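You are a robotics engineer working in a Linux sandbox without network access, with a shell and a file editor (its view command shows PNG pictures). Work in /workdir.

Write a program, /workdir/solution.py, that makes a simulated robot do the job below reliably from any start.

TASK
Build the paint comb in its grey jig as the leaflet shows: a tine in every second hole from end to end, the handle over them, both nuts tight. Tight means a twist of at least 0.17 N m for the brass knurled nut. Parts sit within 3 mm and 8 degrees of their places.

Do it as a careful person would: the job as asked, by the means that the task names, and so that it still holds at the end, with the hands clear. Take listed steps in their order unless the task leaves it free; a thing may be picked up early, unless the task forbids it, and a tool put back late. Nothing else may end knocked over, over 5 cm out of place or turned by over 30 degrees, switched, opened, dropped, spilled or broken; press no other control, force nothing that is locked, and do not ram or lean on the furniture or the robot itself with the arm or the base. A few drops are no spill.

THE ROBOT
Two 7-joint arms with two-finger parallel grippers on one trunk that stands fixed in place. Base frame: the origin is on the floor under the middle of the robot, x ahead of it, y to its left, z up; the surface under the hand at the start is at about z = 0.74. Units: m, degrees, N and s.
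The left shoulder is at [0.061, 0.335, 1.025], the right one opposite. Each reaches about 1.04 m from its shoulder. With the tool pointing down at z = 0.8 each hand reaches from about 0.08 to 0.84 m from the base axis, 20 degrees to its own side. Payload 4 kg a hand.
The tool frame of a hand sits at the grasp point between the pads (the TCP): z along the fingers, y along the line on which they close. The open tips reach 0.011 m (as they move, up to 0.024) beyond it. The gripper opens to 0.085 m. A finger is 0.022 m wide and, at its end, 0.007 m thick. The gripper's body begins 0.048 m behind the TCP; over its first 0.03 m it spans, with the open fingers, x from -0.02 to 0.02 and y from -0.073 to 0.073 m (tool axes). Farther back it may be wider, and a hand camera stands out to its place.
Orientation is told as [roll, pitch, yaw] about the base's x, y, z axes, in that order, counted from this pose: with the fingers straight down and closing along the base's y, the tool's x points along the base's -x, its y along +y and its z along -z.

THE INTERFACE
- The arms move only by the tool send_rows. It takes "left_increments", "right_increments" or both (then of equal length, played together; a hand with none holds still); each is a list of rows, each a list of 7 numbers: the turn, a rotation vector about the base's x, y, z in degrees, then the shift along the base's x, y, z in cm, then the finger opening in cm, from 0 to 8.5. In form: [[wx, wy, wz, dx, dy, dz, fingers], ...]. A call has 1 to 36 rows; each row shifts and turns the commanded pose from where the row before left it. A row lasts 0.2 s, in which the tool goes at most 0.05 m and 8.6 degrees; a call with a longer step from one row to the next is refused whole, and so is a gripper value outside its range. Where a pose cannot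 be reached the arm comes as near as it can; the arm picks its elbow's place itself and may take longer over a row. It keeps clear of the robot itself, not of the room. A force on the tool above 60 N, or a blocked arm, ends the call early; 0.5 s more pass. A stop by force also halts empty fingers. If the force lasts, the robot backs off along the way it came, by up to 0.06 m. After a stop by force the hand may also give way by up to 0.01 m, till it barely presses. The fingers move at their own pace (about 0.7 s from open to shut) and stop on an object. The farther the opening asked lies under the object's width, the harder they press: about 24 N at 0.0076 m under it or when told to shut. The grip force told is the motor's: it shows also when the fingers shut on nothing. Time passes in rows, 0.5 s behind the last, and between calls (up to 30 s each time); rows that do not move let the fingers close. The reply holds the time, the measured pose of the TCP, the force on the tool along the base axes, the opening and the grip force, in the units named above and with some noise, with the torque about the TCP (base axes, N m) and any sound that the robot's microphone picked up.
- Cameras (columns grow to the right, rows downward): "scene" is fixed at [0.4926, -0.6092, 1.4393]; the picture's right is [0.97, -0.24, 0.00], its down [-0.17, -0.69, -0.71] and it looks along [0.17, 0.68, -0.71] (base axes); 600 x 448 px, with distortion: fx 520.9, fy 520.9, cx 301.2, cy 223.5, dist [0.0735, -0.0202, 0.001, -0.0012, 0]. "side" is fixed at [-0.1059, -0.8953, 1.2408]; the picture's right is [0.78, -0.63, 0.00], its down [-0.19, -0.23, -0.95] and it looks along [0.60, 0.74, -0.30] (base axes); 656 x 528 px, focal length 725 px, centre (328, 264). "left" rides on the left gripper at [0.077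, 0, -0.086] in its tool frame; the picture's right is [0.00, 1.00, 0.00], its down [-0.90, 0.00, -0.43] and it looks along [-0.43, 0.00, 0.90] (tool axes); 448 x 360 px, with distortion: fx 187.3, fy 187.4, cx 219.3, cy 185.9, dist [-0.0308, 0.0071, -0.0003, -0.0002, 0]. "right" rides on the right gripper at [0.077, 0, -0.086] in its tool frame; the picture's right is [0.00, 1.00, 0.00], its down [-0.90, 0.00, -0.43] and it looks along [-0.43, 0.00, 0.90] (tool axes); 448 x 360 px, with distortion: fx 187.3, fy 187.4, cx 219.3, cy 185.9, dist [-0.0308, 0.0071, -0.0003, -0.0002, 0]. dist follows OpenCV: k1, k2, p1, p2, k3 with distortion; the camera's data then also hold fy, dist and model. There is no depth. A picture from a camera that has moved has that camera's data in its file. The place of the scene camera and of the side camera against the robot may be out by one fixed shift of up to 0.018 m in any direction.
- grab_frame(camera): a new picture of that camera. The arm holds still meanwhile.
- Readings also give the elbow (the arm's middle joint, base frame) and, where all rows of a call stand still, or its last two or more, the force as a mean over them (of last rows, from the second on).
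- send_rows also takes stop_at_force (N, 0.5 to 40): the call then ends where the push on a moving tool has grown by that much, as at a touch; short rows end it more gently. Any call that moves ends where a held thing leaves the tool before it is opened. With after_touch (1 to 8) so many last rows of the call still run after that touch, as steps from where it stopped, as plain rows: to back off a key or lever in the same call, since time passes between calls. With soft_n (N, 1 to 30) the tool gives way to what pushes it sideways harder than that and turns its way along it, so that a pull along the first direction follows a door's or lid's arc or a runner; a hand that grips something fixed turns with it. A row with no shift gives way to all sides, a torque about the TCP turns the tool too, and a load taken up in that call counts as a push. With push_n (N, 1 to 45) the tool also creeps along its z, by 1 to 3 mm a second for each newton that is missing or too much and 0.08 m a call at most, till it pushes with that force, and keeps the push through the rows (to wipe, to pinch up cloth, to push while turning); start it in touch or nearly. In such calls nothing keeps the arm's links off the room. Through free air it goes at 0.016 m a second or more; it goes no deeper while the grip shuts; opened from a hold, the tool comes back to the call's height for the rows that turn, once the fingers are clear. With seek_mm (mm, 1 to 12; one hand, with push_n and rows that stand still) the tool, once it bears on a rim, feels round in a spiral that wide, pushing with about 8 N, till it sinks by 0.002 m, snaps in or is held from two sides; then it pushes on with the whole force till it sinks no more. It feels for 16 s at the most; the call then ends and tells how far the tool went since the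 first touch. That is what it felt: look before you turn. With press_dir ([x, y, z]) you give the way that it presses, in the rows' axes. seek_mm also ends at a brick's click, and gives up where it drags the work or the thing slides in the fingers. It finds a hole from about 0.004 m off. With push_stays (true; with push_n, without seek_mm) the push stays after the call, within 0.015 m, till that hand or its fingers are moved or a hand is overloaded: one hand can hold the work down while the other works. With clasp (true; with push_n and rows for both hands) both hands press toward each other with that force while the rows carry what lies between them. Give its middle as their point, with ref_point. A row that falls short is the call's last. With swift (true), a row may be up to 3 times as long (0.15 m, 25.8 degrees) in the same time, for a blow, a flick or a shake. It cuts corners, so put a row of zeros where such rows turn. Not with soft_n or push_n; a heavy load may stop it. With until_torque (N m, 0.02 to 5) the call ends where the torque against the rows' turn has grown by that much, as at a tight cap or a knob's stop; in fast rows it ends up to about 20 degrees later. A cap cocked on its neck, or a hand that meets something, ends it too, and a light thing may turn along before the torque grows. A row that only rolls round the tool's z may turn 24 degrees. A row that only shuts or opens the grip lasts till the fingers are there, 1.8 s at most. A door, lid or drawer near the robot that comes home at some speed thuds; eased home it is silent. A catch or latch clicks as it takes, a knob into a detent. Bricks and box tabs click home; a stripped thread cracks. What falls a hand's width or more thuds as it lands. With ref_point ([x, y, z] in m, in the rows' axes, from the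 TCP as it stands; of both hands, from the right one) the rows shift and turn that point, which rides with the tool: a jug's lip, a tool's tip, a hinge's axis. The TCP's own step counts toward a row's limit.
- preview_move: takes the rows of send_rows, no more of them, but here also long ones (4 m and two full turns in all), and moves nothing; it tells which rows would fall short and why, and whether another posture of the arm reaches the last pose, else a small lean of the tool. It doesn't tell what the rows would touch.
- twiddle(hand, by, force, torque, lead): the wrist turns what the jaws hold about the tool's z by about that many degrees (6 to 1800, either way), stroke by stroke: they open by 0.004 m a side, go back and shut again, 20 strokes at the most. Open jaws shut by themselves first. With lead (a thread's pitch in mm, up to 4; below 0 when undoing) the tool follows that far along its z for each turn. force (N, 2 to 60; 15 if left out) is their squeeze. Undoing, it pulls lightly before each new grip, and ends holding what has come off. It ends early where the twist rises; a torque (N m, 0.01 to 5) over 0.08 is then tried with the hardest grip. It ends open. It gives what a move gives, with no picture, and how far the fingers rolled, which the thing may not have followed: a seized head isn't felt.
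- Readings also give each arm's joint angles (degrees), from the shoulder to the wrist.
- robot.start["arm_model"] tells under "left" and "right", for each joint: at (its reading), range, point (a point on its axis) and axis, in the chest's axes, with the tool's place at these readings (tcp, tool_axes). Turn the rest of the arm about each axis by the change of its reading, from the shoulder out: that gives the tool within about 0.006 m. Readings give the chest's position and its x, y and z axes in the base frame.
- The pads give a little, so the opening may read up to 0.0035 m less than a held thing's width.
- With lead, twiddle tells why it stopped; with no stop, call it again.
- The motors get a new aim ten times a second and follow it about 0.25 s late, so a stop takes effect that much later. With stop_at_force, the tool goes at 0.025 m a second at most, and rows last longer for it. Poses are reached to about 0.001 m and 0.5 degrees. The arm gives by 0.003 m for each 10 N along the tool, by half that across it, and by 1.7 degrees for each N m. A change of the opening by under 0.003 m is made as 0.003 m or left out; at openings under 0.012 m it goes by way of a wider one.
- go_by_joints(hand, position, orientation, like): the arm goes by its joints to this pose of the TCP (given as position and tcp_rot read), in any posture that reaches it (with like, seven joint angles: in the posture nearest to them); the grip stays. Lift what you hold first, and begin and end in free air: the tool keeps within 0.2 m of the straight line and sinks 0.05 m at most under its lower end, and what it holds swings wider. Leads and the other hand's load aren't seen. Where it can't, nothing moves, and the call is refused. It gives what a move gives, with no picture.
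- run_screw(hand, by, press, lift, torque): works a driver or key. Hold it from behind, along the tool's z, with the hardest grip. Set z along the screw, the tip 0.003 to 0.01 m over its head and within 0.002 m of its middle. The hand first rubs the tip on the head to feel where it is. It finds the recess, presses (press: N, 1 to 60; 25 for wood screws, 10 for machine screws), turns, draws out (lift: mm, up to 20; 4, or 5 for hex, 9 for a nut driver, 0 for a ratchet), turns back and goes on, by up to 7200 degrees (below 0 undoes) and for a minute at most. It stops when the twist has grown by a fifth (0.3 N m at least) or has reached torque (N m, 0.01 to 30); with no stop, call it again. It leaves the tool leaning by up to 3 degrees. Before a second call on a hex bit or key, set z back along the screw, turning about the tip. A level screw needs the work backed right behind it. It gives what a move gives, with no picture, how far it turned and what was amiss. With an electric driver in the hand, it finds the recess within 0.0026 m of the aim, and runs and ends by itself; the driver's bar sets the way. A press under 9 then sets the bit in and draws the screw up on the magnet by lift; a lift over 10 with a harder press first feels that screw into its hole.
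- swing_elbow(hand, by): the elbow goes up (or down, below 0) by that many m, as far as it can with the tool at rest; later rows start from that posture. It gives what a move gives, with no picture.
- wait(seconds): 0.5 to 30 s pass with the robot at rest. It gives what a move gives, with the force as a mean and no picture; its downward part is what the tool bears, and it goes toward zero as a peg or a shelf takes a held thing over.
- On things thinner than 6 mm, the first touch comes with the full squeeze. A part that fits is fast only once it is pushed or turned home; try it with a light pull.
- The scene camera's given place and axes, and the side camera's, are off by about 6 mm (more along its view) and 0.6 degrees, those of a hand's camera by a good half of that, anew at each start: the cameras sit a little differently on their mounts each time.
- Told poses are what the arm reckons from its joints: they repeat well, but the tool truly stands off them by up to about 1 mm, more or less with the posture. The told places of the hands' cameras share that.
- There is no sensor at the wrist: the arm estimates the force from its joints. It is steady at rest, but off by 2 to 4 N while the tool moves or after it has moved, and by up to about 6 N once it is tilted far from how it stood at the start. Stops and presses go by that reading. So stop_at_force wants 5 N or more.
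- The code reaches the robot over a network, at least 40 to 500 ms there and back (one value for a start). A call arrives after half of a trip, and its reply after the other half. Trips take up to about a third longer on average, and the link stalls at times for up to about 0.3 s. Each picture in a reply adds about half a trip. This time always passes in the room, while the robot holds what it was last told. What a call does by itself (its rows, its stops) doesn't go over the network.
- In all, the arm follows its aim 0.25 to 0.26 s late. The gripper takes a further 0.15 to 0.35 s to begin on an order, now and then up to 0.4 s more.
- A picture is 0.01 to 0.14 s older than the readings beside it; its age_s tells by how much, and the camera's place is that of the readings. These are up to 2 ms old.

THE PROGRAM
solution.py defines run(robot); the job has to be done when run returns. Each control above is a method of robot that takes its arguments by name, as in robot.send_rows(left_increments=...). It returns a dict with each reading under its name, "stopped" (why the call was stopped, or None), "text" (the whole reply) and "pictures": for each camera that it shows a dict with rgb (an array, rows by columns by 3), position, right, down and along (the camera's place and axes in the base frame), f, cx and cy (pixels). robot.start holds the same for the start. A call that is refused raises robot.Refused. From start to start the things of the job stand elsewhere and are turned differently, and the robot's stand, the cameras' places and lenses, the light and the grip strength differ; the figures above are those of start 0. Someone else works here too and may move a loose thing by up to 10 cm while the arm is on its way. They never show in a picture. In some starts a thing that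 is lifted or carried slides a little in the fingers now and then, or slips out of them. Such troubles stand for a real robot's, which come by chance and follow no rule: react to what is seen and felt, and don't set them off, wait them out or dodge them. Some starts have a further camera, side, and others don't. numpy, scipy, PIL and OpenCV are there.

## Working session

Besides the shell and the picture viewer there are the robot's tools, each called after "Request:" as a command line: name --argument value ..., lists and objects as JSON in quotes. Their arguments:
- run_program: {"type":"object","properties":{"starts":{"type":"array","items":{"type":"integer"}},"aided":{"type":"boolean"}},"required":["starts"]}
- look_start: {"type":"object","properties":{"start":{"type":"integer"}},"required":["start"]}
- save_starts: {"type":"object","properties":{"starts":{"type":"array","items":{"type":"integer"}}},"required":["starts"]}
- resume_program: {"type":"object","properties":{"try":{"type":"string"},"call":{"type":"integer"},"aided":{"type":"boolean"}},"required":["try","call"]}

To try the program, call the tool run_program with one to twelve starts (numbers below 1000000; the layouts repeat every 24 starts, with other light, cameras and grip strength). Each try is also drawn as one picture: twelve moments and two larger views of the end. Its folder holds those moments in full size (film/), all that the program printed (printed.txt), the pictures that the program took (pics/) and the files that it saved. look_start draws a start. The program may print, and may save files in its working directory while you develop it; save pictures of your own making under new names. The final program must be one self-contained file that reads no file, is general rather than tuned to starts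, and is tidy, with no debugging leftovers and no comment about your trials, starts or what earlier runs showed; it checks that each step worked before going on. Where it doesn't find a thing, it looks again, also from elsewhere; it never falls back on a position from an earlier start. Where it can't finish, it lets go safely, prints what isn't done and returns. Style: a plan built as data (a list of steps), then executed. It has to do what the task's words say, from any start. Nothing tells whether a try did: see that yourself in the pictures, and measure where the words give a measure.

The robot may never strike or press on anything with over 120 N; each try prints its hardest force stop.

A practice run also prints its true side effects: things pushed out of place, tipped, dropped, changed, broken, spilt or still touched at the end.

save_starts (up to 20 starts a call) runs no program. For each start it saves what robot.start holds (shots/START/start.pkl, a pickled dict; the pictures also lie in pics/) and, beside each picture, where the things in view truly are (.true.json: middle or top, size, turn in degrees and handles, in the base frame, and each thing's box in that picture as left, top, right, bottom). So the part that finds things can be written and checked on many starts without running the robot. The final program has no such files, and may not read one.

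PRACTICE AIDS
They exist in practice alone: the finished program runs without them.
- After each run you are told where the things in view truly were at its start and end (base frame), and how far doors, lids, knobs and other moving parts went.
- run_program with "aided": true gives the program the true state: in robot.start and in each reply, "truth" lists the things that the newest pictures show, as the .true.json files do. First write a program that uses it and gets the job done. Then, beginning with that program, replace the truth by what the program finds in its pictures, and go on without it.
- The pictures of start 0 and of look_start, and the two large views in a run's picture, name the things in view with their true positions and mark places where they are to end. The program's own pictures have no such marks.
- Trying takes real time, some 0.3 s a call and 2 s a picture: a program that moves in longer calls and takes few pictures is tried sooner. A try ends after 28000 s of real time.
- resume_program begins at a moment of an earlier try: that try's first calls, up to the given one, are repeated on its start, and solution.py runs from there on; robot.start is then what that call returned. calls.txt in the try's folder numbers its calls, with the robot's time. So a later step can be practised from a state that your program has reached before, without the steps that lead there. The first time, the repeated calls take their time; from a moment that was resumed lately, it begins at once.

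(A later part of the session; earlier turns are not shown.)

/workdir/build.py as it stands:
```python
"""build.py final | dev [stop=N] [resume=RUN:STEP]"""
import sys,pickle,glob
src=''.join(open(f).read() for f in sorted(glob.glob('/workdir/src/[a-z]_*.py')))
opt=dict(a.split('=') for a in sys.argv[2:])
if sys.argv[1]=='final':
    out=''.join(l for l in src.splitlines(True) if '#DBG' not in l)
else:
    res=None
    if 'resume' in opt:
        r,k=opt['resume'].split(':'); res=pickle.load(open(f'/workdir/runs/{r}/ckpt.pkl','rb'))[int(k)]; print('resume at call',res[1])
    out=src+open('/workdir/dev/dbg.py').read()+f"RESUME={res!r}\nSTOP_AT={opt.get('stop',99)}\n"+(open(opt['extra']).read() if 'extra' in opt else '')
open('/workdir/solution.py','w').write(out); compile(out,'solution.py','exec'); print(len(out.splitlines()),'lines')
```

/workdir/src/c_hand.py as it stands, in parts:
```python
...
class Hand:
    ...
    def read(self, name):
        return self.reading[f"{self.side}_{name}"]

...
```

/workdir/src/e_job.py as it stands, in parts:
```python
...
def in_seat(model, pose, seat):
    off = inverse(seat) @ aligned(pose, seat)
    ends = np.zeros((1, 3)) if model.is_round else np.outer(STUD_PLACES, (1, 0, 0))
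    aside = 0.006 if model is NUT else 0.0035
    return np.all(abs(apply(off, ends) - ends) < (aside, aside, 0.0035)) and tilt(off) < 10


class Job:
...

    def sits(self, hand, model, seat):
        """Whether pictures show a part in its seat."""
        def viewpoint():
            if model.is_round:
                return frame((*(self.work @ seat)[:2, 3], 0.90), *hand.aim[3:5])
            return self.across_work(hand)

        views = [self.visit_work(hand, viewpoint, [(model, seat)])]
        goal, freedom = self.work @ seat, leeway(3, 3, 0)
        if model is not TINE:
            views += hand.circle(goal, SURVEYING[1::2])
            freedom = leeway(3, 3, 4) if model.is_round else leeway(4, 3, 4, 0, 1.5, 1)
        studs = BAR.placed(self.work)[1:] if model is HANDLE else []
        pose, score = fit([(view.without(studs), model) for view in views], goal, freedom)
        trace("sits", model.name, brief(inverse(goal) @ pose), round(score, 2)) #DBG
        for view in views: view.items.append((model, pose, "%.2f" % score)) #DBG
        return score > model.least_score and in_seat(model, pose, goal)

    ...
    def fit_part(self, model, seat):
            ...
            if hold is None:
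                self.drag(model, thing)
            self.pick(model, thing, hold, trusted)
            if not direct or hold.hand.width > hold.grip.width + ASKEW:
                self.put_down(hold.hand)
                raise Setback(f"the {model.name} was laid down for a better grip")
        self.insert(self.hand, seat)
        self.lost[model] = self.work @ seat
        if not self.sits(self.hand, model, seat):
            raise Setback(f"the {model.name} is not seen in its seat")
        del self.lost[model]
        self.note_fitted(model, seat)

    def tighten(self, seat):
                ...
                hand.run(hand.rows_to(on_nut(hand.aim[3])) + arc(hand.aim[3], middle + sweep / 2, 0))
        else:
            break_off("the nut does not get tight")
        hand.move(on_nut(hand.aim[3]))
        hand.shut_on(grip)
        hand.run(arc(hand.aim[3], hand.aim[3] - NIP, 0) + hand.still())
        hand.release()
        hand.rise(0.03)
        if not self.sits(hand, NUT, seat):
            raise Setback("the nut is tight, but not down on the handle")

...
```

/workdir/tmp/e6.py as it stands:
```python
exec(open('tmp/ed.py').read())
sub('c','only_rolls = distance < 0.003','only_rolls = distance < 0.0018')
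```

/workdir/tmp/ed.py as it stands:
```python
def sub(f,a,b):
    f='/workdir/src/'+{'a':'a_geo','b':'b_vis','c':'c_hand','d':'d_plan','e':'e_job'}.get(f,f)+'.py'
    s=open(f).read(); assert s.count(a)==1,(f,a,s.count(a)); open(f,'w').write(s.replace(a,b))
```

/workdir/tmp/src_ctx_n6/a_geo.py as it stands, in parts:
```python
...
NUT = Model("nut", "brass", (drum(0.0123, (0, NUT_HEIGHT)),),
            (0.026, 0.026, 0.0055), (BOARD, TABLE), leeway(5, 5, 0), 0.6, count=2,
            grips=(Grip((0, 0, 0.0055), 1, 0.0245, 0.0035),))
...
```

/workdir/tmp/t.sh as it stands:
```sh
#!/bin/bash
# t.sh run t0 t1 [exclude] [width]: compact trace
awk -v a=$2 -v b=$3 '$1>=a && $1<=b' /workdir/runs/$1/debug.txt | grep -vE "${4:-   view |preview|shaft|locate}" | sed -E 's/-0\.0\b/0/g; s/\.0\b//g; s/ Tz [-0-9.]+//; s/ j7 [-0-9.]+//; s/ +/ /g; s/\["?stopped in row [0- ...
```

View /workdir/tmp/a.png

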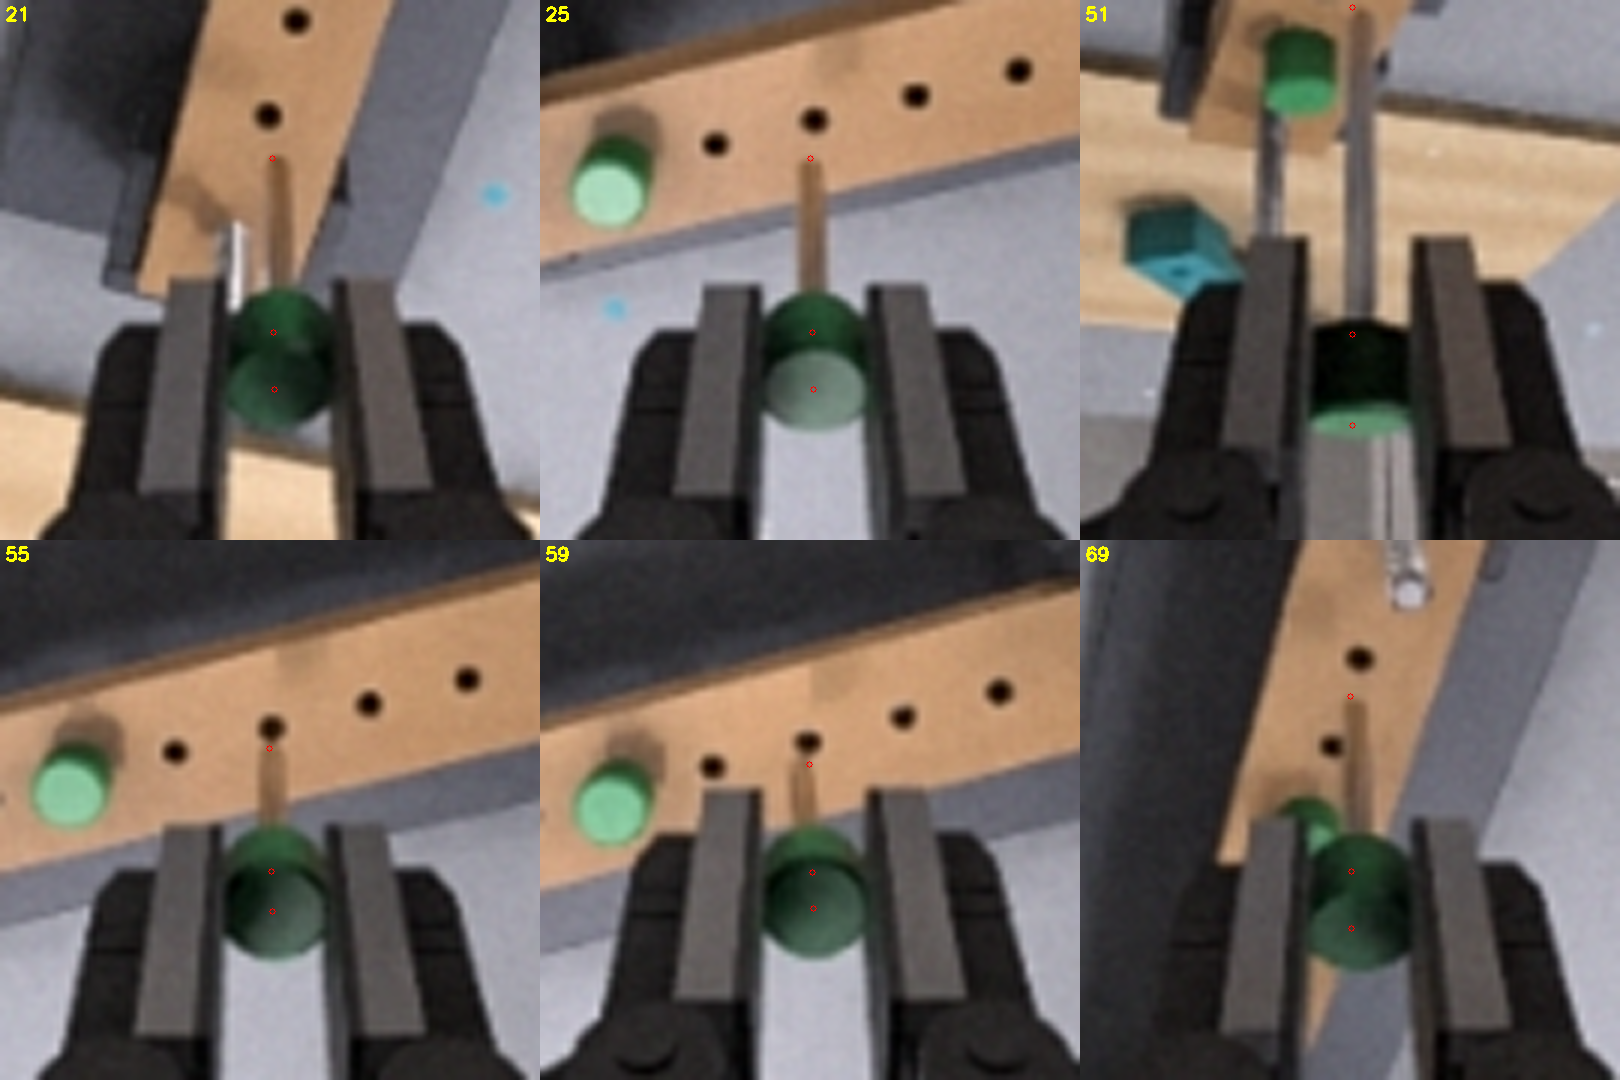

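```bash
cd /workdir && bash tmp/t.sh 063_start1459 206 420 | head -110
```

```text
 206.4 #110 l 13 (406 329.3 889.5|-54.7 0.2 0.2) e[0 -1.7 -0.5 -0.2 0.2 0.2] F [1 0 -1] w 0.0851 0 
 206.4 #111 stock tine [(379.8 222.5 746.3|-171.5 84.5 0), (526.8 -54.1 799|0 0 0), (726.6 -54.9 799|0 0 0), (676.7 -54.6 799|0 0 0)] vague
 209.3 #112 l 4 (346.5 288.2 889.6|-64.4 -0.1 0.2) e[-0.5 -1.8 -0.4 0.1 -0.1 0.2] F [0 -0 -1] w 0.0851 0 
 213.2 #114 l 13 (447 252.7 889|-154.5 0.1 0) e[0 -2.3 -1 0 0.1 0] F [0 -0 -0] w 0.0851 0 
 216.9 #116 l 13 (412.1 154.9 889.5|115.7 0.2 0) e[0.1 -0.1 -0.5 0.2 0.2 0] F [0 0 -1] w 0.0851 0 
 220.8 #118 l 13 (312.6 190.3 889.2|25.7 0.2 -0.1) e[0.6 0.3 -0.8 0.2 0.2 -0.1] F [0 -0 -0] w 0.0851 0.1 
 220.8 #119 stock tine [(379.6 223 746.3|-171 84.5 0), (526.8 -54.1 799|0 0 0), (726.6 -54.9 799|0 0 0), (676.7 -54.6 799|0 0 0)] 
 220.8 #122 plan tine (379.6 223 746.3|-171 84.5 0) 78.6 (left, (391.6 224.9 769.6|-171 35 0), (0, 0, 0.0055))
 228.9 #123 l 25 (447.8 234.3 851.2|-171.2 35.1 0.1) e[-0.2 0.3 -0.8 -0.2 0.1 0.1] F [3 0 -0] w 0.0274 0 
 228.9 #124 sighted tine (379.2 222.8 746.3|-171 84.5 0) 1 off (0.4 0.1 -0.3|0 0 0)
 230.9 #125 l 4 (411.2 228.4 797|-171.2 35 0.1) e[0.2 0.4 -1 -0.2 0 0.1] F [2 0 -2] w 0.0274 0.1 
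 233.5 #126 l 9 (390.9 225.1 769|-171.2 35.1 0) e[-0.1 0.1 -1 -0.2 0.1 0] F [2.6, 0.6, -2] w 0.0274 0 6 
 233.5 #127 sighted tine (380.2 223 746.3|-171 84.5 0) 1 off (-0.8 0 0.6|0 0 0)
 235.3 #128 l 1 (391.3 225.3 769.3|-171.2 35 0.1) e[0.3 0.3 -0.7 -0.2 0 0.1] F [2 0 -1] w 0.0129 34.6 
 236.6 #129 l 3 (391.5 225.3 804.5|-171.2 35 0.1) e[0.5 0.3 -0.5 -0.2 0 0.1] F [2 1 -2] w 0.0129 34.3 
 238.2 #130 l 17 (397.4 226.4 914.6|-170.8 32.6 -0.2) e[-210.6 -2.6 30.6 -6.3 82.1 -0.2] F [2 -0 0] w 0.003 0.1 [stopped in row 4 (left hand): the hel
 238.2 #130 SETBACK put a tine into hole 3 the tine slipped out of the fingers 
 242.4 #131 l 17 (353.8 292.4 889.3|-63.4 0.2 -0.1) e[-0.2 0.4 -0.7 0.1 0.2 -0.1] F [1 -1 -0] w 0.0851 0 
 246.2 #133 l 13 (454.3 258 889.7|-153.1 0.1 -0.2) e[0.3 0 -0.3 0.4 0.1 -0.2] F [0 -0 -0] w 0.0851 0.1 
 249.9 #135 l 13 (420.1 157.7 889.9|116.8 0.3 -0.2) e[0.1 -0.3 -0.1 0.3 0.3 -0.2] F [1 -1 -1] w 0.0851 0 
 253.7 #137 l 13 (319.7 191.9 889.7|26.8 -0.1 -0.1) e[-0.3 -0.1 -0.3 0.3 -0.1 -0.1] F [0 -0 -0] w 0.0851 0 
 253.7 #138 stock tine [(353 218.3 746.3|-169 84.5 0), (526.8 -54.1 799|0 0 0), (726.6 -54.9 799|0 0 0), (676.7 -54.6 799|0 0 0)] 
 253.7 #147 plan tine (353 218.3 746.3|-169 84.5 0) 71.1 (left, (369.4 221.5 767.4|11 -50 0), (0, 0, 0.0055))
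 261.4 #148 l 13 (446.8 236.1 832.4|11.5 -50 0.1) e[-0.2 0.1 -0.6 0.5 0 0.1] F [2 1 -1] w 0.0274 0.1 
 261.4 #149 sighted tine (352.5 218.8 746.3|11 -84.5 0) 1 off (-0.2 0.6 -0.3|0 0 0)
 263.5 #150 l 4 (394.4 227.5 789.1|11.4 -49.7 0.2) e[-0.6 0.5 -0.9 0.4 0.3 0.2] F [3 0 -1] w 0.0274 0 
 266 #151 l 9 (368.2 221.7 766.4|11.5 -49.8 0.2) e[-0.8 -0.3 -0.6 0.5 0.2 0.2] F [3 0 -1] w 0.0274 0 6 
 266 #152 sighted tine (352.4 219.2 746.3|11 -84.5 0) 0.84 off (0 0.4 0|0 0 0)
 268 #153 l 1 (368.6 221.6 766.7|11.4 -49.7 0.2) e[-0.4 -0.4 -0.3 0.4 0.3 0.2] F [3 0 -1] w 0.0129 36.8 
 269.4 #154 l 3 (368 222 801.8|11.4 -49.7 0.1) e[-1 0 -0.2 0.4 0.3 0.1] F [3 1 -1] w 0.0129 35.8 
 274.6 #155 l 22 (634.1 217 887.6|105.7 35.1 -0.1) e[0.1 0 -0.4 0.2 0.1 -0.1] F [-0 -0 -2] w 0.0129 35.8 
 274.6 #156 held tine (0 0 0.4|0 0 0) 0.66 abs (5.3 0 -25.3|0 -34.8 0)
 274.6 #156 work (628.6 199.8 792|-89.8 0 0) 0.65 0.7 (0.3 -0.3 0|-0.2 0 0)
 276.5 #157 l 3 (633.2 216.6 880.1|105.2 35.1 -0.1) e[0.2 -0.4 -0.9 0.2 0.1 -0.1] F [-1 -1 -1] w 0.0129 35.5 
 276.5 #157 aim tine 0 off (-0.2 0.2 42|0 0.3 -0.1)
 278.9 #158 l 8 (633 216.7 867.5|105.2 35.1 -0.1) e[0 -0.3 -1.5 0.2 0.1 -0.1] F [-0 -1 -2] w 0.0129 35.7 6 
 281.2 #159 l 8 (633.3 217.1 836.7|105.2 35.1 0) e[0.3 0.1 -1.3 0.2 0.1 0] F [0 0 -1] w 0.0129 35.7 8 
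 281.2 #159 sunk tine -1.5
 282.2 #160 l 1 (633.3 217.3 837.9|105.2 35.1 -0.1) e[0.3 0.3 -0.1 0.2 0.1 -0.1] F [0 0 -1] w 0.0129 36.1 
 283.5 #161 l 1 (633.2 217.4 837.9|105.2 35.1 -0.1) e[0.2 0.4 -0.1 0.2 0.1 -0.1] F [0 0 -1] w 0.0215 0.1 
 284.7 #162 l 2 (633.4 217.1 868.6|105.2 35 -0.2) e[0.4 0.1 0.6 0.2 0 -0.2] F [-1.4, -0.1, -1] w 0.0215 0 
 286.1 #163 l 3 (628.3 235 900.3|105.2 35.1 -0.1) e[0.3 0 0.3 0.2 0.1 -0.1] F [-0 -0 -0] w 0.0215 0 
 286.1 #164 work (627.8 199.8 792|-89.5 0 0) 0.68 0.66 (0.3 -0.8 0|0.3 0 0)
 286.1 #164 sits tine (0.7 0.6 0|0 0 0) 1
 286.1 #164 STEP 6 put a tine into hole 5
 286.1 #164 plan tine (676.7 -54.6 799|0 0 0) 12.6 (left, (673.3 -52.7 827|150 -10 0), (0, 0, 0.0055))
 290.1 #165 l 13 (666.9 -49.2 870.6|150.1 -9.9 -0.1) e[-0.1 -0.2 -0.4 0.1 0.1 -0.1] F [-0 0 -0] w 0.0274 0.1 
 290.1 #166 sighted tine (677.8 -56 799|150 0 0) 1 off (-1.6 0.6 -0.3|0 0 0)
 291.8 #167 l 3 (669 -50.5 860.9|150 -9.8 -0.2) e[0 0.5 -0.1 0 0.2 -0.2] F [-0 0 -0] w 0.0274 0 
 294.3 #168 l 9 (674.5 -53.9 826.8|150 -9.9 -0.2) e[0.5 0.1 -0.2 0 0.1 -0.2] F [0 0 -0] w 0.0274 0 6 
 294.3 #169 sighted tine (677.9 -56.3 799|150 0 0) 0.88 off (-0.3 0.2 -0.1|0 0 0)
 296.3 #170 l 1 (674.4 -54 827|150 -9.9 -0.2) e[0.4 0 0 0 0.1 -0.2] F [0 0 -0] w 0.0129 34.1 
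 298.1 #171 l 5 (674.3 -53.8 883.4|150 -9.9 -0.2) e[0.3 0.2 0.4 0 0.1 -0.2] F [2 -1 -2] w 0.0129 34 
 301.2 #172 l 12 (624.9 201.4 897.9|165.8 -9.9 0) e[0.9 0.4 -0.1 0.3 0.1 0] F [1 0 -1] w 0.0129 34.1 
 301.2 #173 held tine (0 0.7 -0.5|0 0 0) 0.87 abs (0.8 0.7 -28.8|0 9.9 0)
 301.2 #173 work (628 199.4 792|-89.4 0 0) 0.89 0.99 (0.6 0.2 0|0.1 0 0)
 303.1 #174 l 3 (625.1 200.9 890.7|165.8 -9.9 0) e[1.1 -0.1 -0.3 0.3 0.1 0] F [0 1 -0] w 0.0129 33.7 
 304.4 #175 l 3 (624 200.8 890.8|165.8 -9.9 0) e[0 -0.2 -0.2 0.3 0.1 0] F [0 1 -0] w 0.0129 34.2 
 304.4 #175 aim tine 0 off (0 0.4 42.8|0.2 0 0)
 306.8 #176 l 8 (623.7 200.8 878.5|165.8 -9.9 0) e[-0.3 -0.2 -0.5 0.3 0.1 0] F [1 -0 -0] w 0.0129 34.8 6 
 309.2 #177 l 8 (624 200.8 847.4|165.8 -9.9 0) e[0 -0.2 -0.6 0.3 0.1 0] F [0 -0 -0] w 0.0129 33.6 8 
 309.2 #177 sunk tine -0.6
 310.2 #178 l 1 (623.8 200.7 848.1|165.8 -9.9 0) e[-0.2 -0.3 0.1 -0.2 0.1 0] F [-0 -0 -0] w 0.0129 33.9 
 311.6 #179 l 1 (623.9 200.7 848.1|165.8 -9.9 0) e[-0.1 -0.3 0.1 -0.2 0.1 0] F [-0 -0 -0] w 0.0215 0.2 
 312.7 #180 l 2 (623.6 200.8 879.2|165.8 -9.9 0) e[-0.4 -0.2 1.2 -0.2 0.1 0] F [1 -0 -1] w 0.0215 0.1 
 314.1 #181 l 3 (627.9 198.9 900|165.8 -9.9 0) e[-0.1 -0.1 0 -0.2 0.1 0] F [0 -0 -1] w 0.0215 0 
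 314.1 #182 work (627.5 199.5 792|-89.4 0 0) 0.92 1 (-0.1 -0.5 0|0 0 0)
 314.1 #182 sits tine (0.4 0.2 0|0 0 0) 1
 314.1 #182 STEP 7 put a tine into hole 7
 314.1 #182 plan tine (726.6 -54.9 799|0 0 0) 18.7 (left, (724.5 -53.7 827.5|150 -15 0), (0, 0, 0.0055))
 317.9 #183 l 12 (713.6 -48.1 871.5|149.7 -14.7 0) e[-0.4 -0.1 0.5 -0.3 0.3 0] F [0 -0 -1] w 0.0278 0 
 317.9 #184 sighted tine (727.8 -56 799|150 0 0) 1 off (-1.5 0.3 -0.4|0 0 0)
 319.6 #185 l 3 (718 -50.3 861.5|149.7 -14.7 0) e[0 -0.3 0.5 -0.3 0.3 0] F [-0.12, -1, -1.91] w 0.0278 0 
 322.2 #186 l 9 (725.9 -56 826.9|149.7 -14.7 0) e[-0.1 -1 -0.1 -0.3 0.3 0] F [0 -0 -0] w 0.0274 0 6 
 322.2 #187 sighted tine (727.8 -56.2 799|150 0 0) 1 off (-0.1 0.2 0|0 0 0)
 324.2 #188 l 1 (726.2 -56 827.5|149.7 -14.7 0) e[0.2 -1 0.5 -0.3 0.3 0] F [0 -0 -0] w 0.0133 34.3 
 326 #189 l 5 (725.9 -55.9 883.2|149.7 -14.7 0) e[-0.1 -0.9 0.2 -0.3 0.3 0] F [0.5, 0.7, -3] w 0.0129 34 
 329.1 #190 l 11 (626.3 164.8 898.2|165 -14.5 -0.1) e[0.3 -0.2 0.2 -0.5 0 -0.1] F [1 0 -0] w 0.0129 34.9 
 329.1 #191 held tine (0 0.4 -0.4|0 0 0) 0.94 abs (5.9 0.4 -28.3|0 14.7 0)
 329.1 #191 work (627.5 199.3 792|-89.5 0 0) 0.96 0.98 (0.2 0 0|0 0 0)
 330.9 #192 l 3 (626.3 164.6 891.2|165 -14.5 -0.1) e[0.3 -0.4 0.2 -0.5 0 -0.1] F [0.96, 0.27, 0] w 0.0129 34.6 
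 330.9 #192 aim tine 0 off (0.2 0.5 42.7|-0.5 0.2 -0.1)
 333.3 #193 l 8 (626.1 164.3 878.7|165 -14.5 -0.1) e[0.1 -0.7 -0.3 -0.5 0 -0.1] F [0.3, -0.3, -1] w 0.0129 34.8 6 
 335.7 #194 l 8 (626.1 164.3 848|165 -14.5 -0.1) e[0.1 -0.7 0 -0.5 0 -0.1] F [0 -0 -1] w 0.0129 34.6 8 
 335.7 #194 sunk tine -0.5
 336.7 #195 l 1 (626 164 848.8|165 -14.5 -0.1) e[0 0 -0.2 0 0 -0.1] F [0 -0 -1] w 0.0129 34.6 
 338 #196 l 1 (626.1 164 848.9|165 -14.5 -0.1) e[0.1 0 -0.1 0 0 -0.1] F [0 -0 -1] w 0.0215 0.1 
 339.2 #197 l 2 (626.2 165 879.2|165 -14.5 -0.1) e[0.2 1 0.2 0 0 -0.1] F [0 0 -2] w 0.0215 0.1 
 340.6 #198 l 3 (628.3 164.6 900.6|165 -14.5 -0.1) e[0.3 0.6 0.6 0 0 -0.1] F [1 -0 -1] w 0.0215 0.1 
 340.6 #199 work (627.1 199.6 792|-89.5 0 0) 0.97 1 (-0.3 -0.4 0|-0.1 0 0)
 340.6 #199 sits tine (0.5 0.6 0|0 0 0) 1
 340.6 #199 STEP 8 put a tine into hole 9
 340.6 #199 plan tine (526.8 -54.1 799|0 0 0) 2.9 (left, (526.8 -54.1 825.5|150 0 0), (0, 0, 0.0055))
 344.4 #200 l 12 (527.1 -53.3 870.3|150.1 0.2 -0.2) e[0.1 0.7 0.3 0.1 0.2 -0.2] F [0 -1 -0] w 0.0278 0.1 
 344.4 #201 sighted tine (527.7 -56.2 799|150 0 0) 1 off (-1.8 1.4 0|0 0 0)
 346.2 #202 l 3 (528.1 -55 860.1|150.1 0.1 -0.2) e[0.1 1 0.1 0.1 0.1 -0.2] F [0 -1 -0] w 0.0278 0 
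 347.6 #203 l 3 (528.3 -56.1 860.2|150.1 0.1 -0.2) e[0.3 -0.1 0.2 0.1 0.1 -0.2] F [0 -1 -0] w 0.0278 0.1 
 350.1 #204 l 9 (528 -55.9 824.8|150.1 0.2 -0.2) e[0 0.1 -0.2 0.1 0.2 -0.2] F [0 -0 -0] w 0.0278 0 6 
 350.1 #205 sighted tine (528 -56.4 799|150 0 0) 0.94 off (-0.4 0 0|0 0 0)
 352.1 #206 l 1 (528.4 -56.1 825.4|150.1 0.1 -0.2) e[0.4 -0.1 0.4 0.1 0.1 -0.2] F [0 -0 -0] w 0.0129 34.1 
 353.4 #207 l 5 (528.6 -55.8 868.2|150.1 0.1 -0.1) e[0.6 0.2 -12.8 0.1 0.1 -0.1] F [-1 -0 -1] w 0.0033 0.1 [stopped in row 4 (left hand): the held thi
 353.4 #207 SETBACK put a tine into hole 9 the tine slipped out of the fingers 
 358 #208 l 19 (521.1 18.7 890.2|-85 0.1 -0.2) e[-0.9 -0.3 0.2 0 0.1 -0.2] F [0 0 -1] w 0.0851 0.1 
 361.8 #210 l 13 (602.7 -49.1 890.5|-175.1 0.3 -0.3) e[-0.3 -0.1 0.5 -0.1 0.3 -0.3] F [1 0 -0] w 0.0851 0 
 365.6 #212 l 13 (534.1 -130.1 890.8|95.3 0.1 -0.3) e[-0.9 -0.1 0.8 0.3 0.1 -0.3] F [0 -0 -0] w 0.0851 0 
 369.4 #214 l 13 (453 -62.4 890.3|5.1 0.3 -0.2) e[-1 -0.4 0.3 0.1 0.3 -0.2] F [-0 0 -1] w 0.0851 0 
 369.4 #215 stock tine [(528 -56.1 799|0 0 0)] 
 369.4 #215 plan tine (528 -56.1 799|0 0 0) 2.9 (left, (528 -56.1 825.5|150 0 0), (0, 0, 0.0055))
 376 #216 l 23 (526.6 -57.1 870.1|150.1 0.2 0) e[-1.4 -1.1 0.1 0.1 0.2 0] F [0 -1 -2] w 0.0274 0 
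 376 #217 sighted tine (528 -56.7 799|150 0 0) 1 off (-0.3 0.5 0|0 0 0)
```

```bash
cd /workdir && cp -r src tmp/src_v4 && python - <<'E'
exec(open('tmp/ed.py').read())
sub('e','''    def sits(self, hand, model, seat):
        """Whether pictures show a part in its seat."""''','''    def sits(self, hand, model, seat, least_score):
        """Whether pictures show a part in its seat."""''')
sub('e','''        return score > model.least_score and in_seat(model, pose, goal)''','''        return score > least_score and in_seat(model, pose, goal)''')
sub('e','''        if not self.sits(self.hand, model, seat):''','''        if not self.sits(self.hand, model, seat, model.least_score):''')
sub('e','''        if not self.sits(hand, NUT, seat):
''','''        if not self.sits(hand, NUT, seat, 0.4):     # it has just been felt, so only its height is in question
''')
E
python build.py dev
```

```text
1933 lines
```

Request:
run_program --starts '[1680,1684,1688,1689,1690,1691,1692,1693,1694,1695,1696,1697]'

```text
start 1680: the program ran to its end; ended at 745 s after 377 calls; force stops 0; side effects: none; picture: runs/065_start1680/film.png
truly, at the start (base frame, m): grey comb jig middle [0.628, 0.05, 0.77], turned -90.0 degrees; drilled comb bar middle [0.578, 0.228, 0.772], turned -173.0 degrees; green-headed tine middle [0.527, -0.183, 0.78], turned -94.0 degrees; green-headed tine middle [0.577, -0.187, 0.78], turned -94.0 degrees; green-headed tine middle [0.627, -0.191, 0.78], turned -94.0 degrees; green-headed tine middle [0.676, -0.195, 0.78], turned -94.0 degrees; green-headed tine middle [0.726, -0.199, 0.78], turned -94.0 degrees; teal comb handle middle [0.678, 0.375, 0.768], turned -156.0 degrees; brass knurled nut middle [0.57, -0.277, 0.754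], turned -94.0 degrees; brass knurled nut middle [0.681, -0.244, 0.754], turned 54.0 degrees; comb tine board middle [0.623, -0.236, 0.769], turned -94.0 degrees; comb bar board middle [0.594, 0.316, 0.744], turned -88.0 degrees
truly, at the end (base frame, m): grey comb jig middle [0.628, 0.05, 0.77], turned -90.0 degrees; drilled comb bar middle [0.628, 0.049, 0.815], turned 90.0 degrees; green-headed tine middle [0.628, 0.014, 0.789], turned 173.0 degrees; green-headed tine middle [0.628, 0.084, 0.789], turned -76.0 degrees; green-headed tine middle [0.628, 0.119, 0.789], turned -16.0 degrees; green-headed tine middle [0.628, 0.049, 0.789], turned -68.0 degrees; green-headed tine middle [0.628, -0.021, 0.789], turned 12.0 degrees; teal comb handle middle [0.628, 0.05, 0.83], turned 90.0 degrees; brass knurled nut middle [0.628, -0.045, 0.832], turned -137.0 degrees; brass knurled nut middle [0.629, 0.143, 0.832], turned 19.0 degrees; comb bar board middle [0.594, 0.316, 0.744], turned -88.0 degrees; comb tine board middle [0.623, -0.236, 0.769], turned -94.0 degrees
set the second nut on its stud: the fingers did not shut on the nut
The comb is built.

start 1684: the program ran to its end; ended at 1588 s after 815 calls; force stops 0; side effects: none; picture: runs/065_start1684/film.png
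truly, at the start (base frame, m): grey comb jig middle [0.728, 0.1, 0.77], turned -90.0 degrees; drilled comb bar middle [0.736, 0.282, 0.754], turned 180.0 degrees; green-headed tine middle [0.622, -0.172, 0.78], turned -94.0 degrees; green-headed tine middle [0.672, -0.176, 0.78], turned -94.0 degrees; green-headed tine middle [0.722, -0.18, 0.78], turned -94.0 degrees; green-headed tine middle [0.772, -0.183, 0.78], turned -94.0 degrees; green-headed tine middle [0.822, -0.187, 0.78], turned -94.0 degrees; teal comb handle middle [0.682, 0.517, 0.771], turned -39.0 degrees; brass knurled nut middle [0.666, -0.266, 0.754], turned -94.0 degrees; brass knurled nut middle [0.765, -0.273, 0.754], turned -94.0 degrees; comb tine board middle [0.719, -0.224, 0.769], turned -94.0 degrees
truly, at the end (base frame, m): grey comb jig middle [0.728, 0.1, 0.77], turned -90.0 degrees; drilled comb bar middle [0.728, 0.1, 0.815], turned 90.0 degrees; green-headed tine middle [0.728, 0.064, 0.789], turned -102.0 degrees; green-headed tine middle [0.728, 0.134, 0.789], turned -115.0 degrees; green-headed tine middle [0.728, 0.169, 0.789], turned -137.0 degrees; green-headed tine middle [0.729, 0.1, 0.789], turned -76.0 degrees; green-headed tine middle [0.728, 0.03, 0.789], turned -17.0 degrees; teal comb handle middle [0.728, 0.101, 0.83], turned -90.0 degrees; brass knurled nut middle [0.729, 0.194, 0.832], turned -62.0 degrees; brass knurled nut middle [0.728, 0.006, 0.832], turned -77.0 degrees; comb bar board middle [0.707, 0.443, 0.744], turned -95.0 degrees
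lay the bar in the jig: the bar was laid down for a better grip
lay the bar in the jig: no bar was found
lay the bar in the jig: no bar was found
lay the bar in the jig: no bar was found
lay the bar in the jig: no bar was found
The comb is built.

start 1688: the program ran to its end; ended at 854 s after 475 calls; force stops 0; side effects: none; picture: runs/065_start1688/film.png
truly, at the start (base frame, m): grey comb jig middle [0.684, 0.16, 0.77], turned 21.0 degrees; drilled comb bar middle [0.671, 0.466, 0.772], turned -1.0 degrees; green-headed tine middle [0.575, -0.072, 0.78], turned -93.0 degrees; green-headed tine middle [0.625, -0.075, 0.78], turned -93.0 degrees; green-headed tine middle [0.675, -0.078, 0.78], turned -93.0 degrees; green-headed tine middle [0.725, -0.081, 0.78], turned -93.0 degrees; green-headed tine middle [0.775, -0.084, 0.78], turned -93.0 degrees; teal comb handle middle [0.645, 0.554, 0.771], turned -25.0 degrees; brass knurled nut middle [0.618, -0.146, 0.754], turned -28.0 degrees; brass knurled nut middle [0.729, -0.142, 0.754], turned -115.0 degrees; comb tine board middle [0.672, -0.123, 0.769], turned -93.0 degrees; comb bar board middle [0.672, 0.516, 0.744], turned -91.0 degrees
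truly, at the end (base frame, m): grey comb jig middle [0.684, 0.16, 0.77], turned 21.0 degrees; drilled comb bar middle [0.683, 0.161, 0.815], turned 21.0 degrees; green-headed tine middle [0.748, 0.186, 0.789], turned -67.0 degrees; green-headed tine middle [0.618, 0.135, 0.789], turned -84.0 degrees; green-headed tine middle [0.65, 0.148, 0.789], turned -89.0 degrees; green-headed tine middle [0.683, 0.161, 0.789], turned -84.0 degrees; green-headed tine middle [0.716, 0.174, 0.789], turned -83.0 degrees; teal comb handle middle [0.683, 0.161, 0.83], turned 22.0 degrees; brass knurled nut middle [0.596, 0.126, 0.832], turned -23.0 degrees; brass knurled nut middle [0.771, 0.195, 0.832], turned -121.0 degrees; comb bar board middle [0.672, 0.516, 0.744], turned -91.0 degrees
set the second nut on its stud: the nut is not seen in its seat
The comb is built.

start 1689: the program ran to its end; ended at 659 s after 375 calls; force stops 0; side effects: none; picture: runs/065_start1689/film.png
truly, at the start (base frame, m): grey comb jig middle [0.678, 0.25, 0.77], turned -90.0 degrees; drilled comb bar middle [0.65, 0.486, 0.772], turned 0.0 degrees; green-headed tine middle [0.578, -0.005, 0.78], turned -90.0 degrees; green-headed tine middle [0.628, -0.005, 0.78], turned -90.0 degrees; green-headed tine middle [0.678, -0.005, 0.78], turned -90.0 degrees; green-headed tine middle [0.728, -0.005, 0.78], turned -90.0 degrees; green-headed tine middle [0.778, -0.005, 0.78], turned -90.0 degrees; teal comb handle middle [0.681, 0.616, 0.771], turned -169.0 degrees; brass knurled nut middle [0.631, -0.077, 0.754], turned -107.0 degrees; brass knurled nut middle [0.728, -0.095, 0.754], turned -90.0 degrees; comb tine board middle [0.678, -0.05, 0.769], turned -90.0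 degrees
truly, at the end (base frame, m): grey comb jig middle [0.678, 0.25, 0.77], turned -90.0 degrees; drilled comb bar middle [0.678, 0.251, 0.815], turned -90.0 degrees; green-headed tine middle [0.678, 0.216, 0.789], turned -48.0 degrees; green-headed tine middle [0.678, 0.287, 0.789], turned -75.0 degrees; green-headed tine middle [0.679, 0.321, 0.789], turned -103.0 degrees; green-headed tine middle [0.678, 0.251, 0.789], turned -75.0 degrees; green-headed tine middle [0.678, 0.181, 0.789], turned -135.0 degrees; teal comb handle middle [0.679, 0.252, 0.83], turned 89.0 degrees; brass knurled nut middle [0.679, 0.345, 0.832], turned -75.0 degrees; brass knurled nut middle [0.677, 0.157, 0.832], turned -104.0 degrees; comb bar board middle [0.65, 0.536, 0.744], turned -90.0 degrees
The comb is built.

start 1690: the program ran to its end; ended at 831 s after 475 calls; force stops 0; side effects: none; picture: runs/065_start1690/film.png
truly, at the start (base frame, m): grey comb jig middle [0.677, 0.07, 0.77], turned -177.0 degrees; drilled comb bar middle [0.615, 0.375, 0.772], turned 108.0 degrees; green-headed tine middle [0.565, -0.075, 0.78], turned -90.0 degrees; green-headed tine middle [0.615, -0.075, 0.78], turned -90.0 degrees; green-headed tine middle [0.665, -0.075, 0.78], turned -90.0 degrees; green-headed tine middle [0.715, -0.075, 0.78], turned -90.0 degrees; green-headed tine middle [0.765, -0.075, 0.78], turned -90.0 degrees; teal comb handle middle [0.756, 0.466, 0.768], turned 89.0 degrees; brass knurled nut middle [0.615, -0.165, 0.754], turned -90.0 degrees; brass knurled nut middle [0.715, -0.125, 0.754], turned -70.0 degrees; comb tine board middle [0.665, -0.12, 0.769], turned -90.0 degrees
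truly, at the end (base frame, m): grey comb jig middle [0.677, 0.07, 0.77], turned -177.0 degrees; drilled comb bar middle [0.677, 0.07, 0.815], turned -177.0 degrees; green-headed tine middle [0.747, 0.073, 0.789], turned -70.0 degrees; green-headed tine middle [0.607, 0.067, 0.789], turned -72.0 degrees; green-headed tine middle [0.642, 0.069, 0.789], turned -78.0 degrees; green-headed tine middle [0.677, 0.07, 0.789], turned -73.0 degrees; green-headed tine middle [0.712, 0.072, 0.789], turned -73.0 degrees; teal comb handle middle [0.676, 0.07, 0.83], turned 3.0 degrees; brass knurled nut middle [0.771, 0.075, 0.832], turned -110.0 degrees; brass knurled nut middle [0.583, 0.066, 0.832], turned -117.0 degrees; comb bar board middle [0.647, 0.484, 0.744], turned -79.0 degrees
set the first nut on its stud: the nut slipped out of the fingers
The comb is built.

start 1691: the program ran to its end; ended at 1177 s after 628 calls; force stops 0; side effects: none; picture: runs/065_start1691/film.png
truly, at the start (base frame, m): grey comb jig middle [0.678, 0.1, 0.77], turned -90.0 degrees; drilled comb bar middle [0.678, 0.377, 0.772], turned 1.0 degrees; green-headed tine middle [0.567, -0.179, 0.78], turned -87.0 degrees; green-headed tine middle [0.617, -0.177, 0.78], turned -87.0 degrees; green-headed tine middle [0.667, -0.174, 0.78], turned -87.0 degrees; green-headed tine middle [0.717, -0.171, 0.78], turned -87.0 degrees; green-headed tine middle [0.767, -0.168, 0.78], turned -87.0 degrees; teal comb handle middle [0.629, 0.48, 0.771], turned 3.0 degrees; brass knurled nut middle [0.616, -0.22, 0.754], turned -162.0 degrees; brass knurled nut middle [0.713, -0.109, 0.754], turned 45.0 degrees; comb tine board middle [0.669, -0.219, 0.769], turned -87.0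 degrees
truly, at the end (base frame, m): grey comb jig middle [0.678, 0.1, 0.77], turned -90.0 degrees; drilled comb bar middle [0.678, 0.1, 0.815], turned -90.0 degrees; green-headed tine middle [0.678, 0.03, 0.789], turned -169.0 degrees; green-headed tine middle [0.678, 0.099, 0.789], turned -79.0 degrees; green-headed tine middle [0.678, 0.169, 0.789], turned -132.0 degrees; green-headed tine middle [0.678, 0.134, 0.789], turned -79.0 degrees; green-headed tine middle [0.677, 0.065, 0.789], turned -76.0 degrees; teal comb handle middle [0.678, 0.1, 0.83], turned -90.0 degrees; brass knurled nut middle [0.677, 0.006, 0.832], turned 120.0 degrees; brass knurled nut middle [0.679, 0.194, 0.832], turned -78.0 degrees; comb bar board middle [0.67, 0.394, 0.744], turned -96.0 degrees
set the first nut on its stud: the nut slipped out of the fingers
set the first nut on its stud: the nut is not seen in its seat
set the second nut on its stud: the nut was laid down for a better grip
set the second nut on its stud: the nut was laid down for a better grip
set the second nut on its stud: the nut is not seen in its seat
set the second nut on its stud: the nut was laid down for a better grip
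set the second nut on its stud: the nut was laid down for a better grip
set the second nut on its stud: the nut was laid down for a better grip
set the second nut on its stud: the nut was laid down for a better grip
The comb is built.

start 1692: the program ran to its end; ended at 490 s after 295 calls; force stops 0; side effects: none; picture: runs/065_start1692/film.png
truly, at the start (base frame, m): grey comb jig middle [0.628, 0.1, 0.77], turned -90.0 degrees; drilled comb bar middle [0.578, 0.334, 0.772], turned 28.0 degrees; green-headed tine middle [0.528, -0.155, 0.78], turned -90.0 degrees; green-headed tine middle [0.578, -0.155, 0.78], turned -90.0 degrees; green-headed tine middle [0.628, -0.155, 0.78], turned -90.0 degrees; green-headed tine middle [0.678, -0.155, 0.78], turned -90.0 degrees; green-headed tine middle [0.728, -0.155, 0.78], turned -90.0 degrees; teal comb handle middle [0.577, 0.521, 0.768], turned -93.0 degrees; brass knurled nut middle [0.584, -0.118, 0.754], turned 169.0 degrees; brass knurled nut middle [0.672, -0.119, 0.754], turned -174.0 degrees; comb tine board middle [0.628, -0.2, 0.769], turned -90.0 degrees
truly, at the end (base frame, m): grey comb jig middle [0.628, 0.1, 0.77], turned -90.0 degrees; drilled comb bar middle [0.628, 0.1, 0.819], turned -90.0 degrees; green-headed tine middle [0.528, -0.155, 0.78], turned -90.0 degrees; green-headed tine middle [0.35, 0.038, 0.745], turned 96.0 degrees; green-headed tine middle [0.617, 0.17, 0.795], turned -132.0 degrees; green-headed tine middle [0.617, 0.135, 0.795], turned -104.0 degrees; green-headed tine middle [0.646, 0.05, 0.756], turned -134.0 degrees; teal comb handle middle [0.577, 0.521, 0.768], turned -93.0 degrees; brass knurled nut middle [0.584, -0.118, 0.754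], turned 169.0 degrees; brass knurled nut middle [0.672, -0.119, 0.754], turned -174.0 degrees; comb bar board middle [0.623, 0.403, 0.744], turned -86.0 degrees
put a tine into hole 5: the tine slipped out of the fingers
put a tine into hole 5: the tine was laid down for a better grip
put a tine into hole 5: the tine slipped out of the fingers
put a tine into hole 5: no hand can get at the tine
put a tine into hole 5: no hand can get at the tine
put a tine into hole 5: no hand can get at the tine
put a tine into hole 5: no hand can get at the tine
put a tine into hole 5: no hand can get at the tine
put a tine into hole 5: no hand can get at the tine
put a tine into hole 5: no hand can get at the tine
put a tine into hole 5: no hand can get at the tine
put a tine into hole 5: no hand can get at the tine
put a tine into hole 5: no hand can get at the tine
put a tine into hole 5: no hand can get at the tine
put a tine into hole 5: no hand can get at the tine
put a tine into hole 5: no hand can get at the tine
put a tine into hole 5: no hand can get at the tine
put a tine into hole 5: no hand can get at the tine
put a tine into hole 5: no hand can get at the tine
put a tine into hole 5: no hand can get at the tine
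Not done: put a tine into hole 5; put a tine into hole 7; put a tine into hole 9; set the handle over the tines; set the first nut on its stud; tighten the first nut; set the second nut on its stud; tighten the second nut

start 1693: the program ran to its end; ended at 763 s after 393 calls; force stops 0; side effects: none; picture: runs/065_start1693/film.png
truly, at the start (base frame, m): grey comb jig middle [0.628, 0.05, 0.77], turned -90.0 degrees; drilled comb bar middle [0.567, 0.324, 0.772], turned 9.0 degrees; green-headed tine middle [0.529, -0.191, 0.78], turned -92.0 degrees; green-headed tine middle [0.579, -0.192, 0.78], turned -92.0 degrees; green-headed tine middle [0.629, -0.194, 0.78], turned -92.0 degrees; green-headed tine middle [0.679, -0.196, 0.78], turned -92.0 degrees; green-headed tine middle [0.729, -0.197, 0.78], turned -92.0 degrees; teal comb handle middle [0.622, 0.434, 0.771], turned -13.0 degrees; brass knurled nut middle [0.576, -0.282, 0.754], turned -92.0 degrees; brass knurled nut middle [0.674, -0.245, 0.754], turned -113.0 degrees; comb bar board middle [0.628, 0.35, 0.744], turned -90.0 degrees; comb tine board middle [0.628, -0.239, 0.769], turned -92.0 degrees; comb leaflet middle [0.893, 0.05, 0.873], turned -90.0 degrees
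truly, at the end (base frame, m): grey comb jig middle [0.628, 0.05, 0.77], turned -90.0 degrees; drilled comb bar middle [0.628, 0.05, 0.815], turned -90.0 degrees; green-headed tine middle [0.628, 0.014, 0.789], turned -46.0 degrees; green-headed tine middle [0.629, 0.085, 0.789], turned -75.0 degrees; green-headed tine middle [0.628, 0.12, 0.789], turned -16.0 degrees; green-headed tine middle [0.629, 0.049, 0.789], turned -15.0 degrees; green-headed tine middle [0.628, -0.02, 0.789], turned -16.0 degrees; teal comb handle middle [0.628, 0.05, 0.83], turned -90.0 degrees; brass knurled nut middle [0.628, -0.044, 0.832], turned -88.0 degrees; brass knurled nut middle [0.629, 0.144, 0.832], turned -134.0 degrees; comb bar board middle [0.628, 0.35, 0.744], turned -90.0 degrees; comb tine board middle [0.628, -0.239, 0.769], turned -92.0 degrees
set the handle over the tines: the fingers did not shut on the handle
The comb is built.

start 1694: the program ran to its end; ended at 946 s after 450 calls; force stops 0; side effects: none; picture: runs/065_start1694/film.png
truly, at the start (base frame, m): grey comb jig middle [0.678, 0.15, 0.77], turned -90.0 degrees; drilled comb bar middle [0.679, 0.423, 0.772], turned 2.0 degrees; green-headed tine middle [0.572, -0.117, 0.78], turned -95.0 degrees; green-headed tine middle [0.622, -0.121, 0.78], turned -95.0 degrees; green-headed tine middle [0.672, -0.125, 0.78], turned -95.0 degrees; green-headed tine middle [0.721, -0.129, 0.78], turned -95.0 degrees; green-headed tine middle [0.771, -0.133, 0.78], turned -95.0 degrees; teal comb handle middle [0.617, 0.575, 0.768], turned -143.0 degrees; brass knurled nut middle [0.616, -0.025, 0.745], turned -24.0 degrees; brass knurled nut middle [0.714, -0.219, 0.754],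 turned -95.0 degrees; comb tine board middle [0.668, -0.17, 0.769], turned -95.0 degrees
truly, at the end (base frame, m): grey comb jig middle [0.678, 0.15, 0.77], turned -90.0 degrees; drilled comb bar middle [0.678, 0.151, 0.815], turned -90.0 degrees; green-headed tine middle [0.678, 0.116, 0.789], turned -161.0 degrees; green-headed tine middle [0.678, 0.186, 0.789], turned -46.0 degrees; green-headed tine middle [0.678, 0.221, 0.789], turned -135.0 degrees; green-headed tine middle [0.678, 0.15, 0.789], turned -135.0 degrees; green-headed tine middle [0.678, 0.081, 0.789], turned -15.0 degrees; teal comb handle middle [0.678, 0.152, 0.83], turned 90.0 degrees; brass knurled nut middle [0.679, 0.245, 0.832], turned 23.0 degrees; brass knurled nut middle [0.678, 0.057, 0.832], turned -87.0 degrees; comb bar board middle [0.639, 0.456, 0.744], turned -94.0 degrees
put a tine into hole 5: the tine slipped out of the fingers
set the handle over the tines: the handle slipped out of the fingers
set the handle over the tines: the handle was laid down for a better grip
set the handle over the tines: the handle slipped out of the fingers
The comb is built.

start 1695: the program ran to its end; ended at 717 s after 368 calls; force stops 0; side effects: none; picture: runs/065_start1695/film.png
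truly, at the start (base frame, m): grey comb jig middle [0.678, 0.15, 0.77], turned -90.0 degrees; drilled comb bar middle [0.675, 0.554, 0.772], turned -25.0 degrees; green-headed tine middle [0.569, -0.092, 0.78], turned -87.0 degrees; green-headed tine middle [0.619, -0.089, 0.78], turned -87.0 degrees; green-headed tine middle [0.669, -0.087, 0.78], turned -87.0 degrees; green-headed tine middle [0.718, -0.085, 0.78], turned -87.0 degrees; green-headed tine middle [0.768, -0.082, 0.78], turned -87.0 degrees; teal comb handle middle [0.63, 0.394, 0.771], turned 9.0 degrees; brass knurled nut middle [0.623, -0.179, 0.754], turned -87.0 degrees; brass knurled nut middle [0.723, -0.175, 0.754], turned -87.0 degrees; comb bar board middle [0.63, 0.457, 0.744], turned -104.0 degrees; comb tine board middle [0.671, -0.132, 0.769], turned -87.0 degrees
truly, at the end (base frame, m): grey comb jig middle [0.678, 0.15, 0.77], turned -90.0 degrees; drilled comb bar middle [0.678, 0.15, 0.815], turned -90.0 degrees; green-headed tine middle [0.678, 0.08, 0.789], turned -150.0 degrees; green-headed tine middle [0.678, 0.149, 0.789], turned -81.0 degrees; green-headed tine middle [0.679, 0.22, 0.789], turned 108.0 degrees; green-headed tine middle [0.678, 0.184, 0.789], turned 135.0 degrees; green-headed tine middle [0.678, 0.114, 0.789], turned -75.0 degrees; teal comb handle middle [0.678, 0.15, 0.83], turned -91.0 degrees; brass knurled nut middle [0.678, 0.056, 0.832], turned -82.0 degrees; brass knurled nut middle [0.679, 0.244, 0.832], turned -126.0 degrees; comb bar board middle [0.63, 0.457, 0.744], turned -104.0 degrees
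set the first nut on its stud: the fingers did not shut on the nut
The comb is built.

start 1696: the program ran to its end; ended at 744 s after 398 calls; force stops 0; side effects: none; picture: runs/065_start1696/film.png
truly, at the start (base frame, m): grey comb jig middle [0.628, 0.15, 0.77], turned -90.0 degrees; drilled comb bar middle [0.568, 0.411, 0.772], turned -164.0 degrees; green-headed tine middle [0.531, -0.15, 0.78], turned -88.0 degrees; green-headed tine middle [0.581, -0.148, 0.78], turned -88.0 degrees; green-headed tine middle [0.631, -0.147, 0.78], turned -88.0 degrees; green-headed tine middle [0.681, -0.145, 0.78], turned -88.0 degrees; green-headed tine middle [0.731, -0.144, 0.78], turned -88.0 degrees; teal comb handle middle [0.595, 0.489, 0.771], turned 3.0 degrees; brass knurled nut middle [0.573, -0.189, 0.754], turned 85.0 degrees; brass knurled nut middle [0.676, -0.212, 0.754], turned 8.0 degrees; comb leaflet middle [0.877, 0.163, 0.873], turned -92.0 degrees; comb tine board middle [0.632, -0.192, 0.769], turned -88.0 degrees; comb bar board middle [0.598, 0.449, 0.744], turned -87.0 degrees
truly, at the end (base frame, m): grey comb jig middle [0.628, 0.15, 0.77], turned -90.0 degrees; drilled comb bar middle [0.628, 0.15, 0.815], turned 90.0 degrees; green-headed tine middle [0.627, 0.079, 0.789], turned -107.0 degrees; green-headed tine middle [0.628, 0.149, 0.789], turned -59.0 degrees; green-headed tine middle [0.628, 0.22, 0.789], turned -139.0 degrees; green-headed tine middle [0.628, 0.185, 0.789], turned -45.0 degrees; green-headed tine middle [0.628, 0.115, 0.789], turned -73.0 degrees; teal comb handle middle [0.628, 0.15, 0.83], turned -90.0 degrees; brass knurled nut middle [0.629, 0.244, 0.832], turned 140.0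 degrees; brass knurled nut middle [0.627, 0.056, 0.832], turned -39.0 degrees; comb bar board middle [0.598, 0.449, 0.744], turned -87.0 degrees
The comb is built.

start 1697: the program ran to its end; ended at 913 s after 414 calls; force stops 0; side effects: none; picture: runs/065_start1697/film.png
truly, at the start (base frame, m): grey comb jig middle [0.628, 0.25, 0.77], turned -90.0 degrees; drilled comb bar middle [0.563, 0.54, 0.772], turned 179.0 degrees; green-headed tine middle [0.552, -0.054, 0.78], turned -88.0 degrees; green-headed tine middle [0.602, -0.052, 0.78], turned -88.0 degrees; green-headed tine middle [0.652, -0.05, 0.78], turned -88.0 degrees; green-headed tine middle [0.702, -0.049, 0.78], turned -88.0 degrees; green-headed tine middle [0.752, -0.047, 0.78], turned -88.0 degrees; teal comb handle middle [0.593, 0.598, 0.771], turned 177.0 degrees; brass knurled nut middle [0.605, -0.142, 0.754], turned -88.0 degrees; brass knurled nut middle [0.705, -0.139, 0.754], turned -88.0 degrees; comb tine board middle [0.653, -0.095, 0.769], turned -88.0 degrees; comb bar board middle [0.616, 0.567, 0.744], turned -88.0 degrees
truly, at the end (base frame, m): grey comb jig middle [0.628, 0.25, 0.77], turned -90.0 degrees; drilled comb bar middle [0.628, 0.25, 0.815], turned 90.0 degrees; green-headed tine middle [0.627, 0.214, 0.789], turned -2.0 degrees; green-headed tine middle [0.628, 0.284, 0.789], turned -46.0 degrees; green-headed tine middle [0.628, 0.319, 0.789], turned -17.0 degrees; green-headed tine middle [0.627, 0.249, 0.789], turned -75.0 degrees; green-headed tine middle [0.627, 0.179, 0.789], turned -15.0 degrees; teal comb handle middle [0.627, 0.25, 0.83], turned 90.0 degrees; brass knurled nut middle [0.628, 0.344, 0.832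], turned -91.0 degrees; brass knurled nut middle [0.627, 0.156, 0.832], turned -80.0 degrees; comb bar board middle [0.616, 0.567, 0.744], turned -88.0 degrees
set the second nut on its stud: the fingers did not shut on the nut
The comb is built.
```

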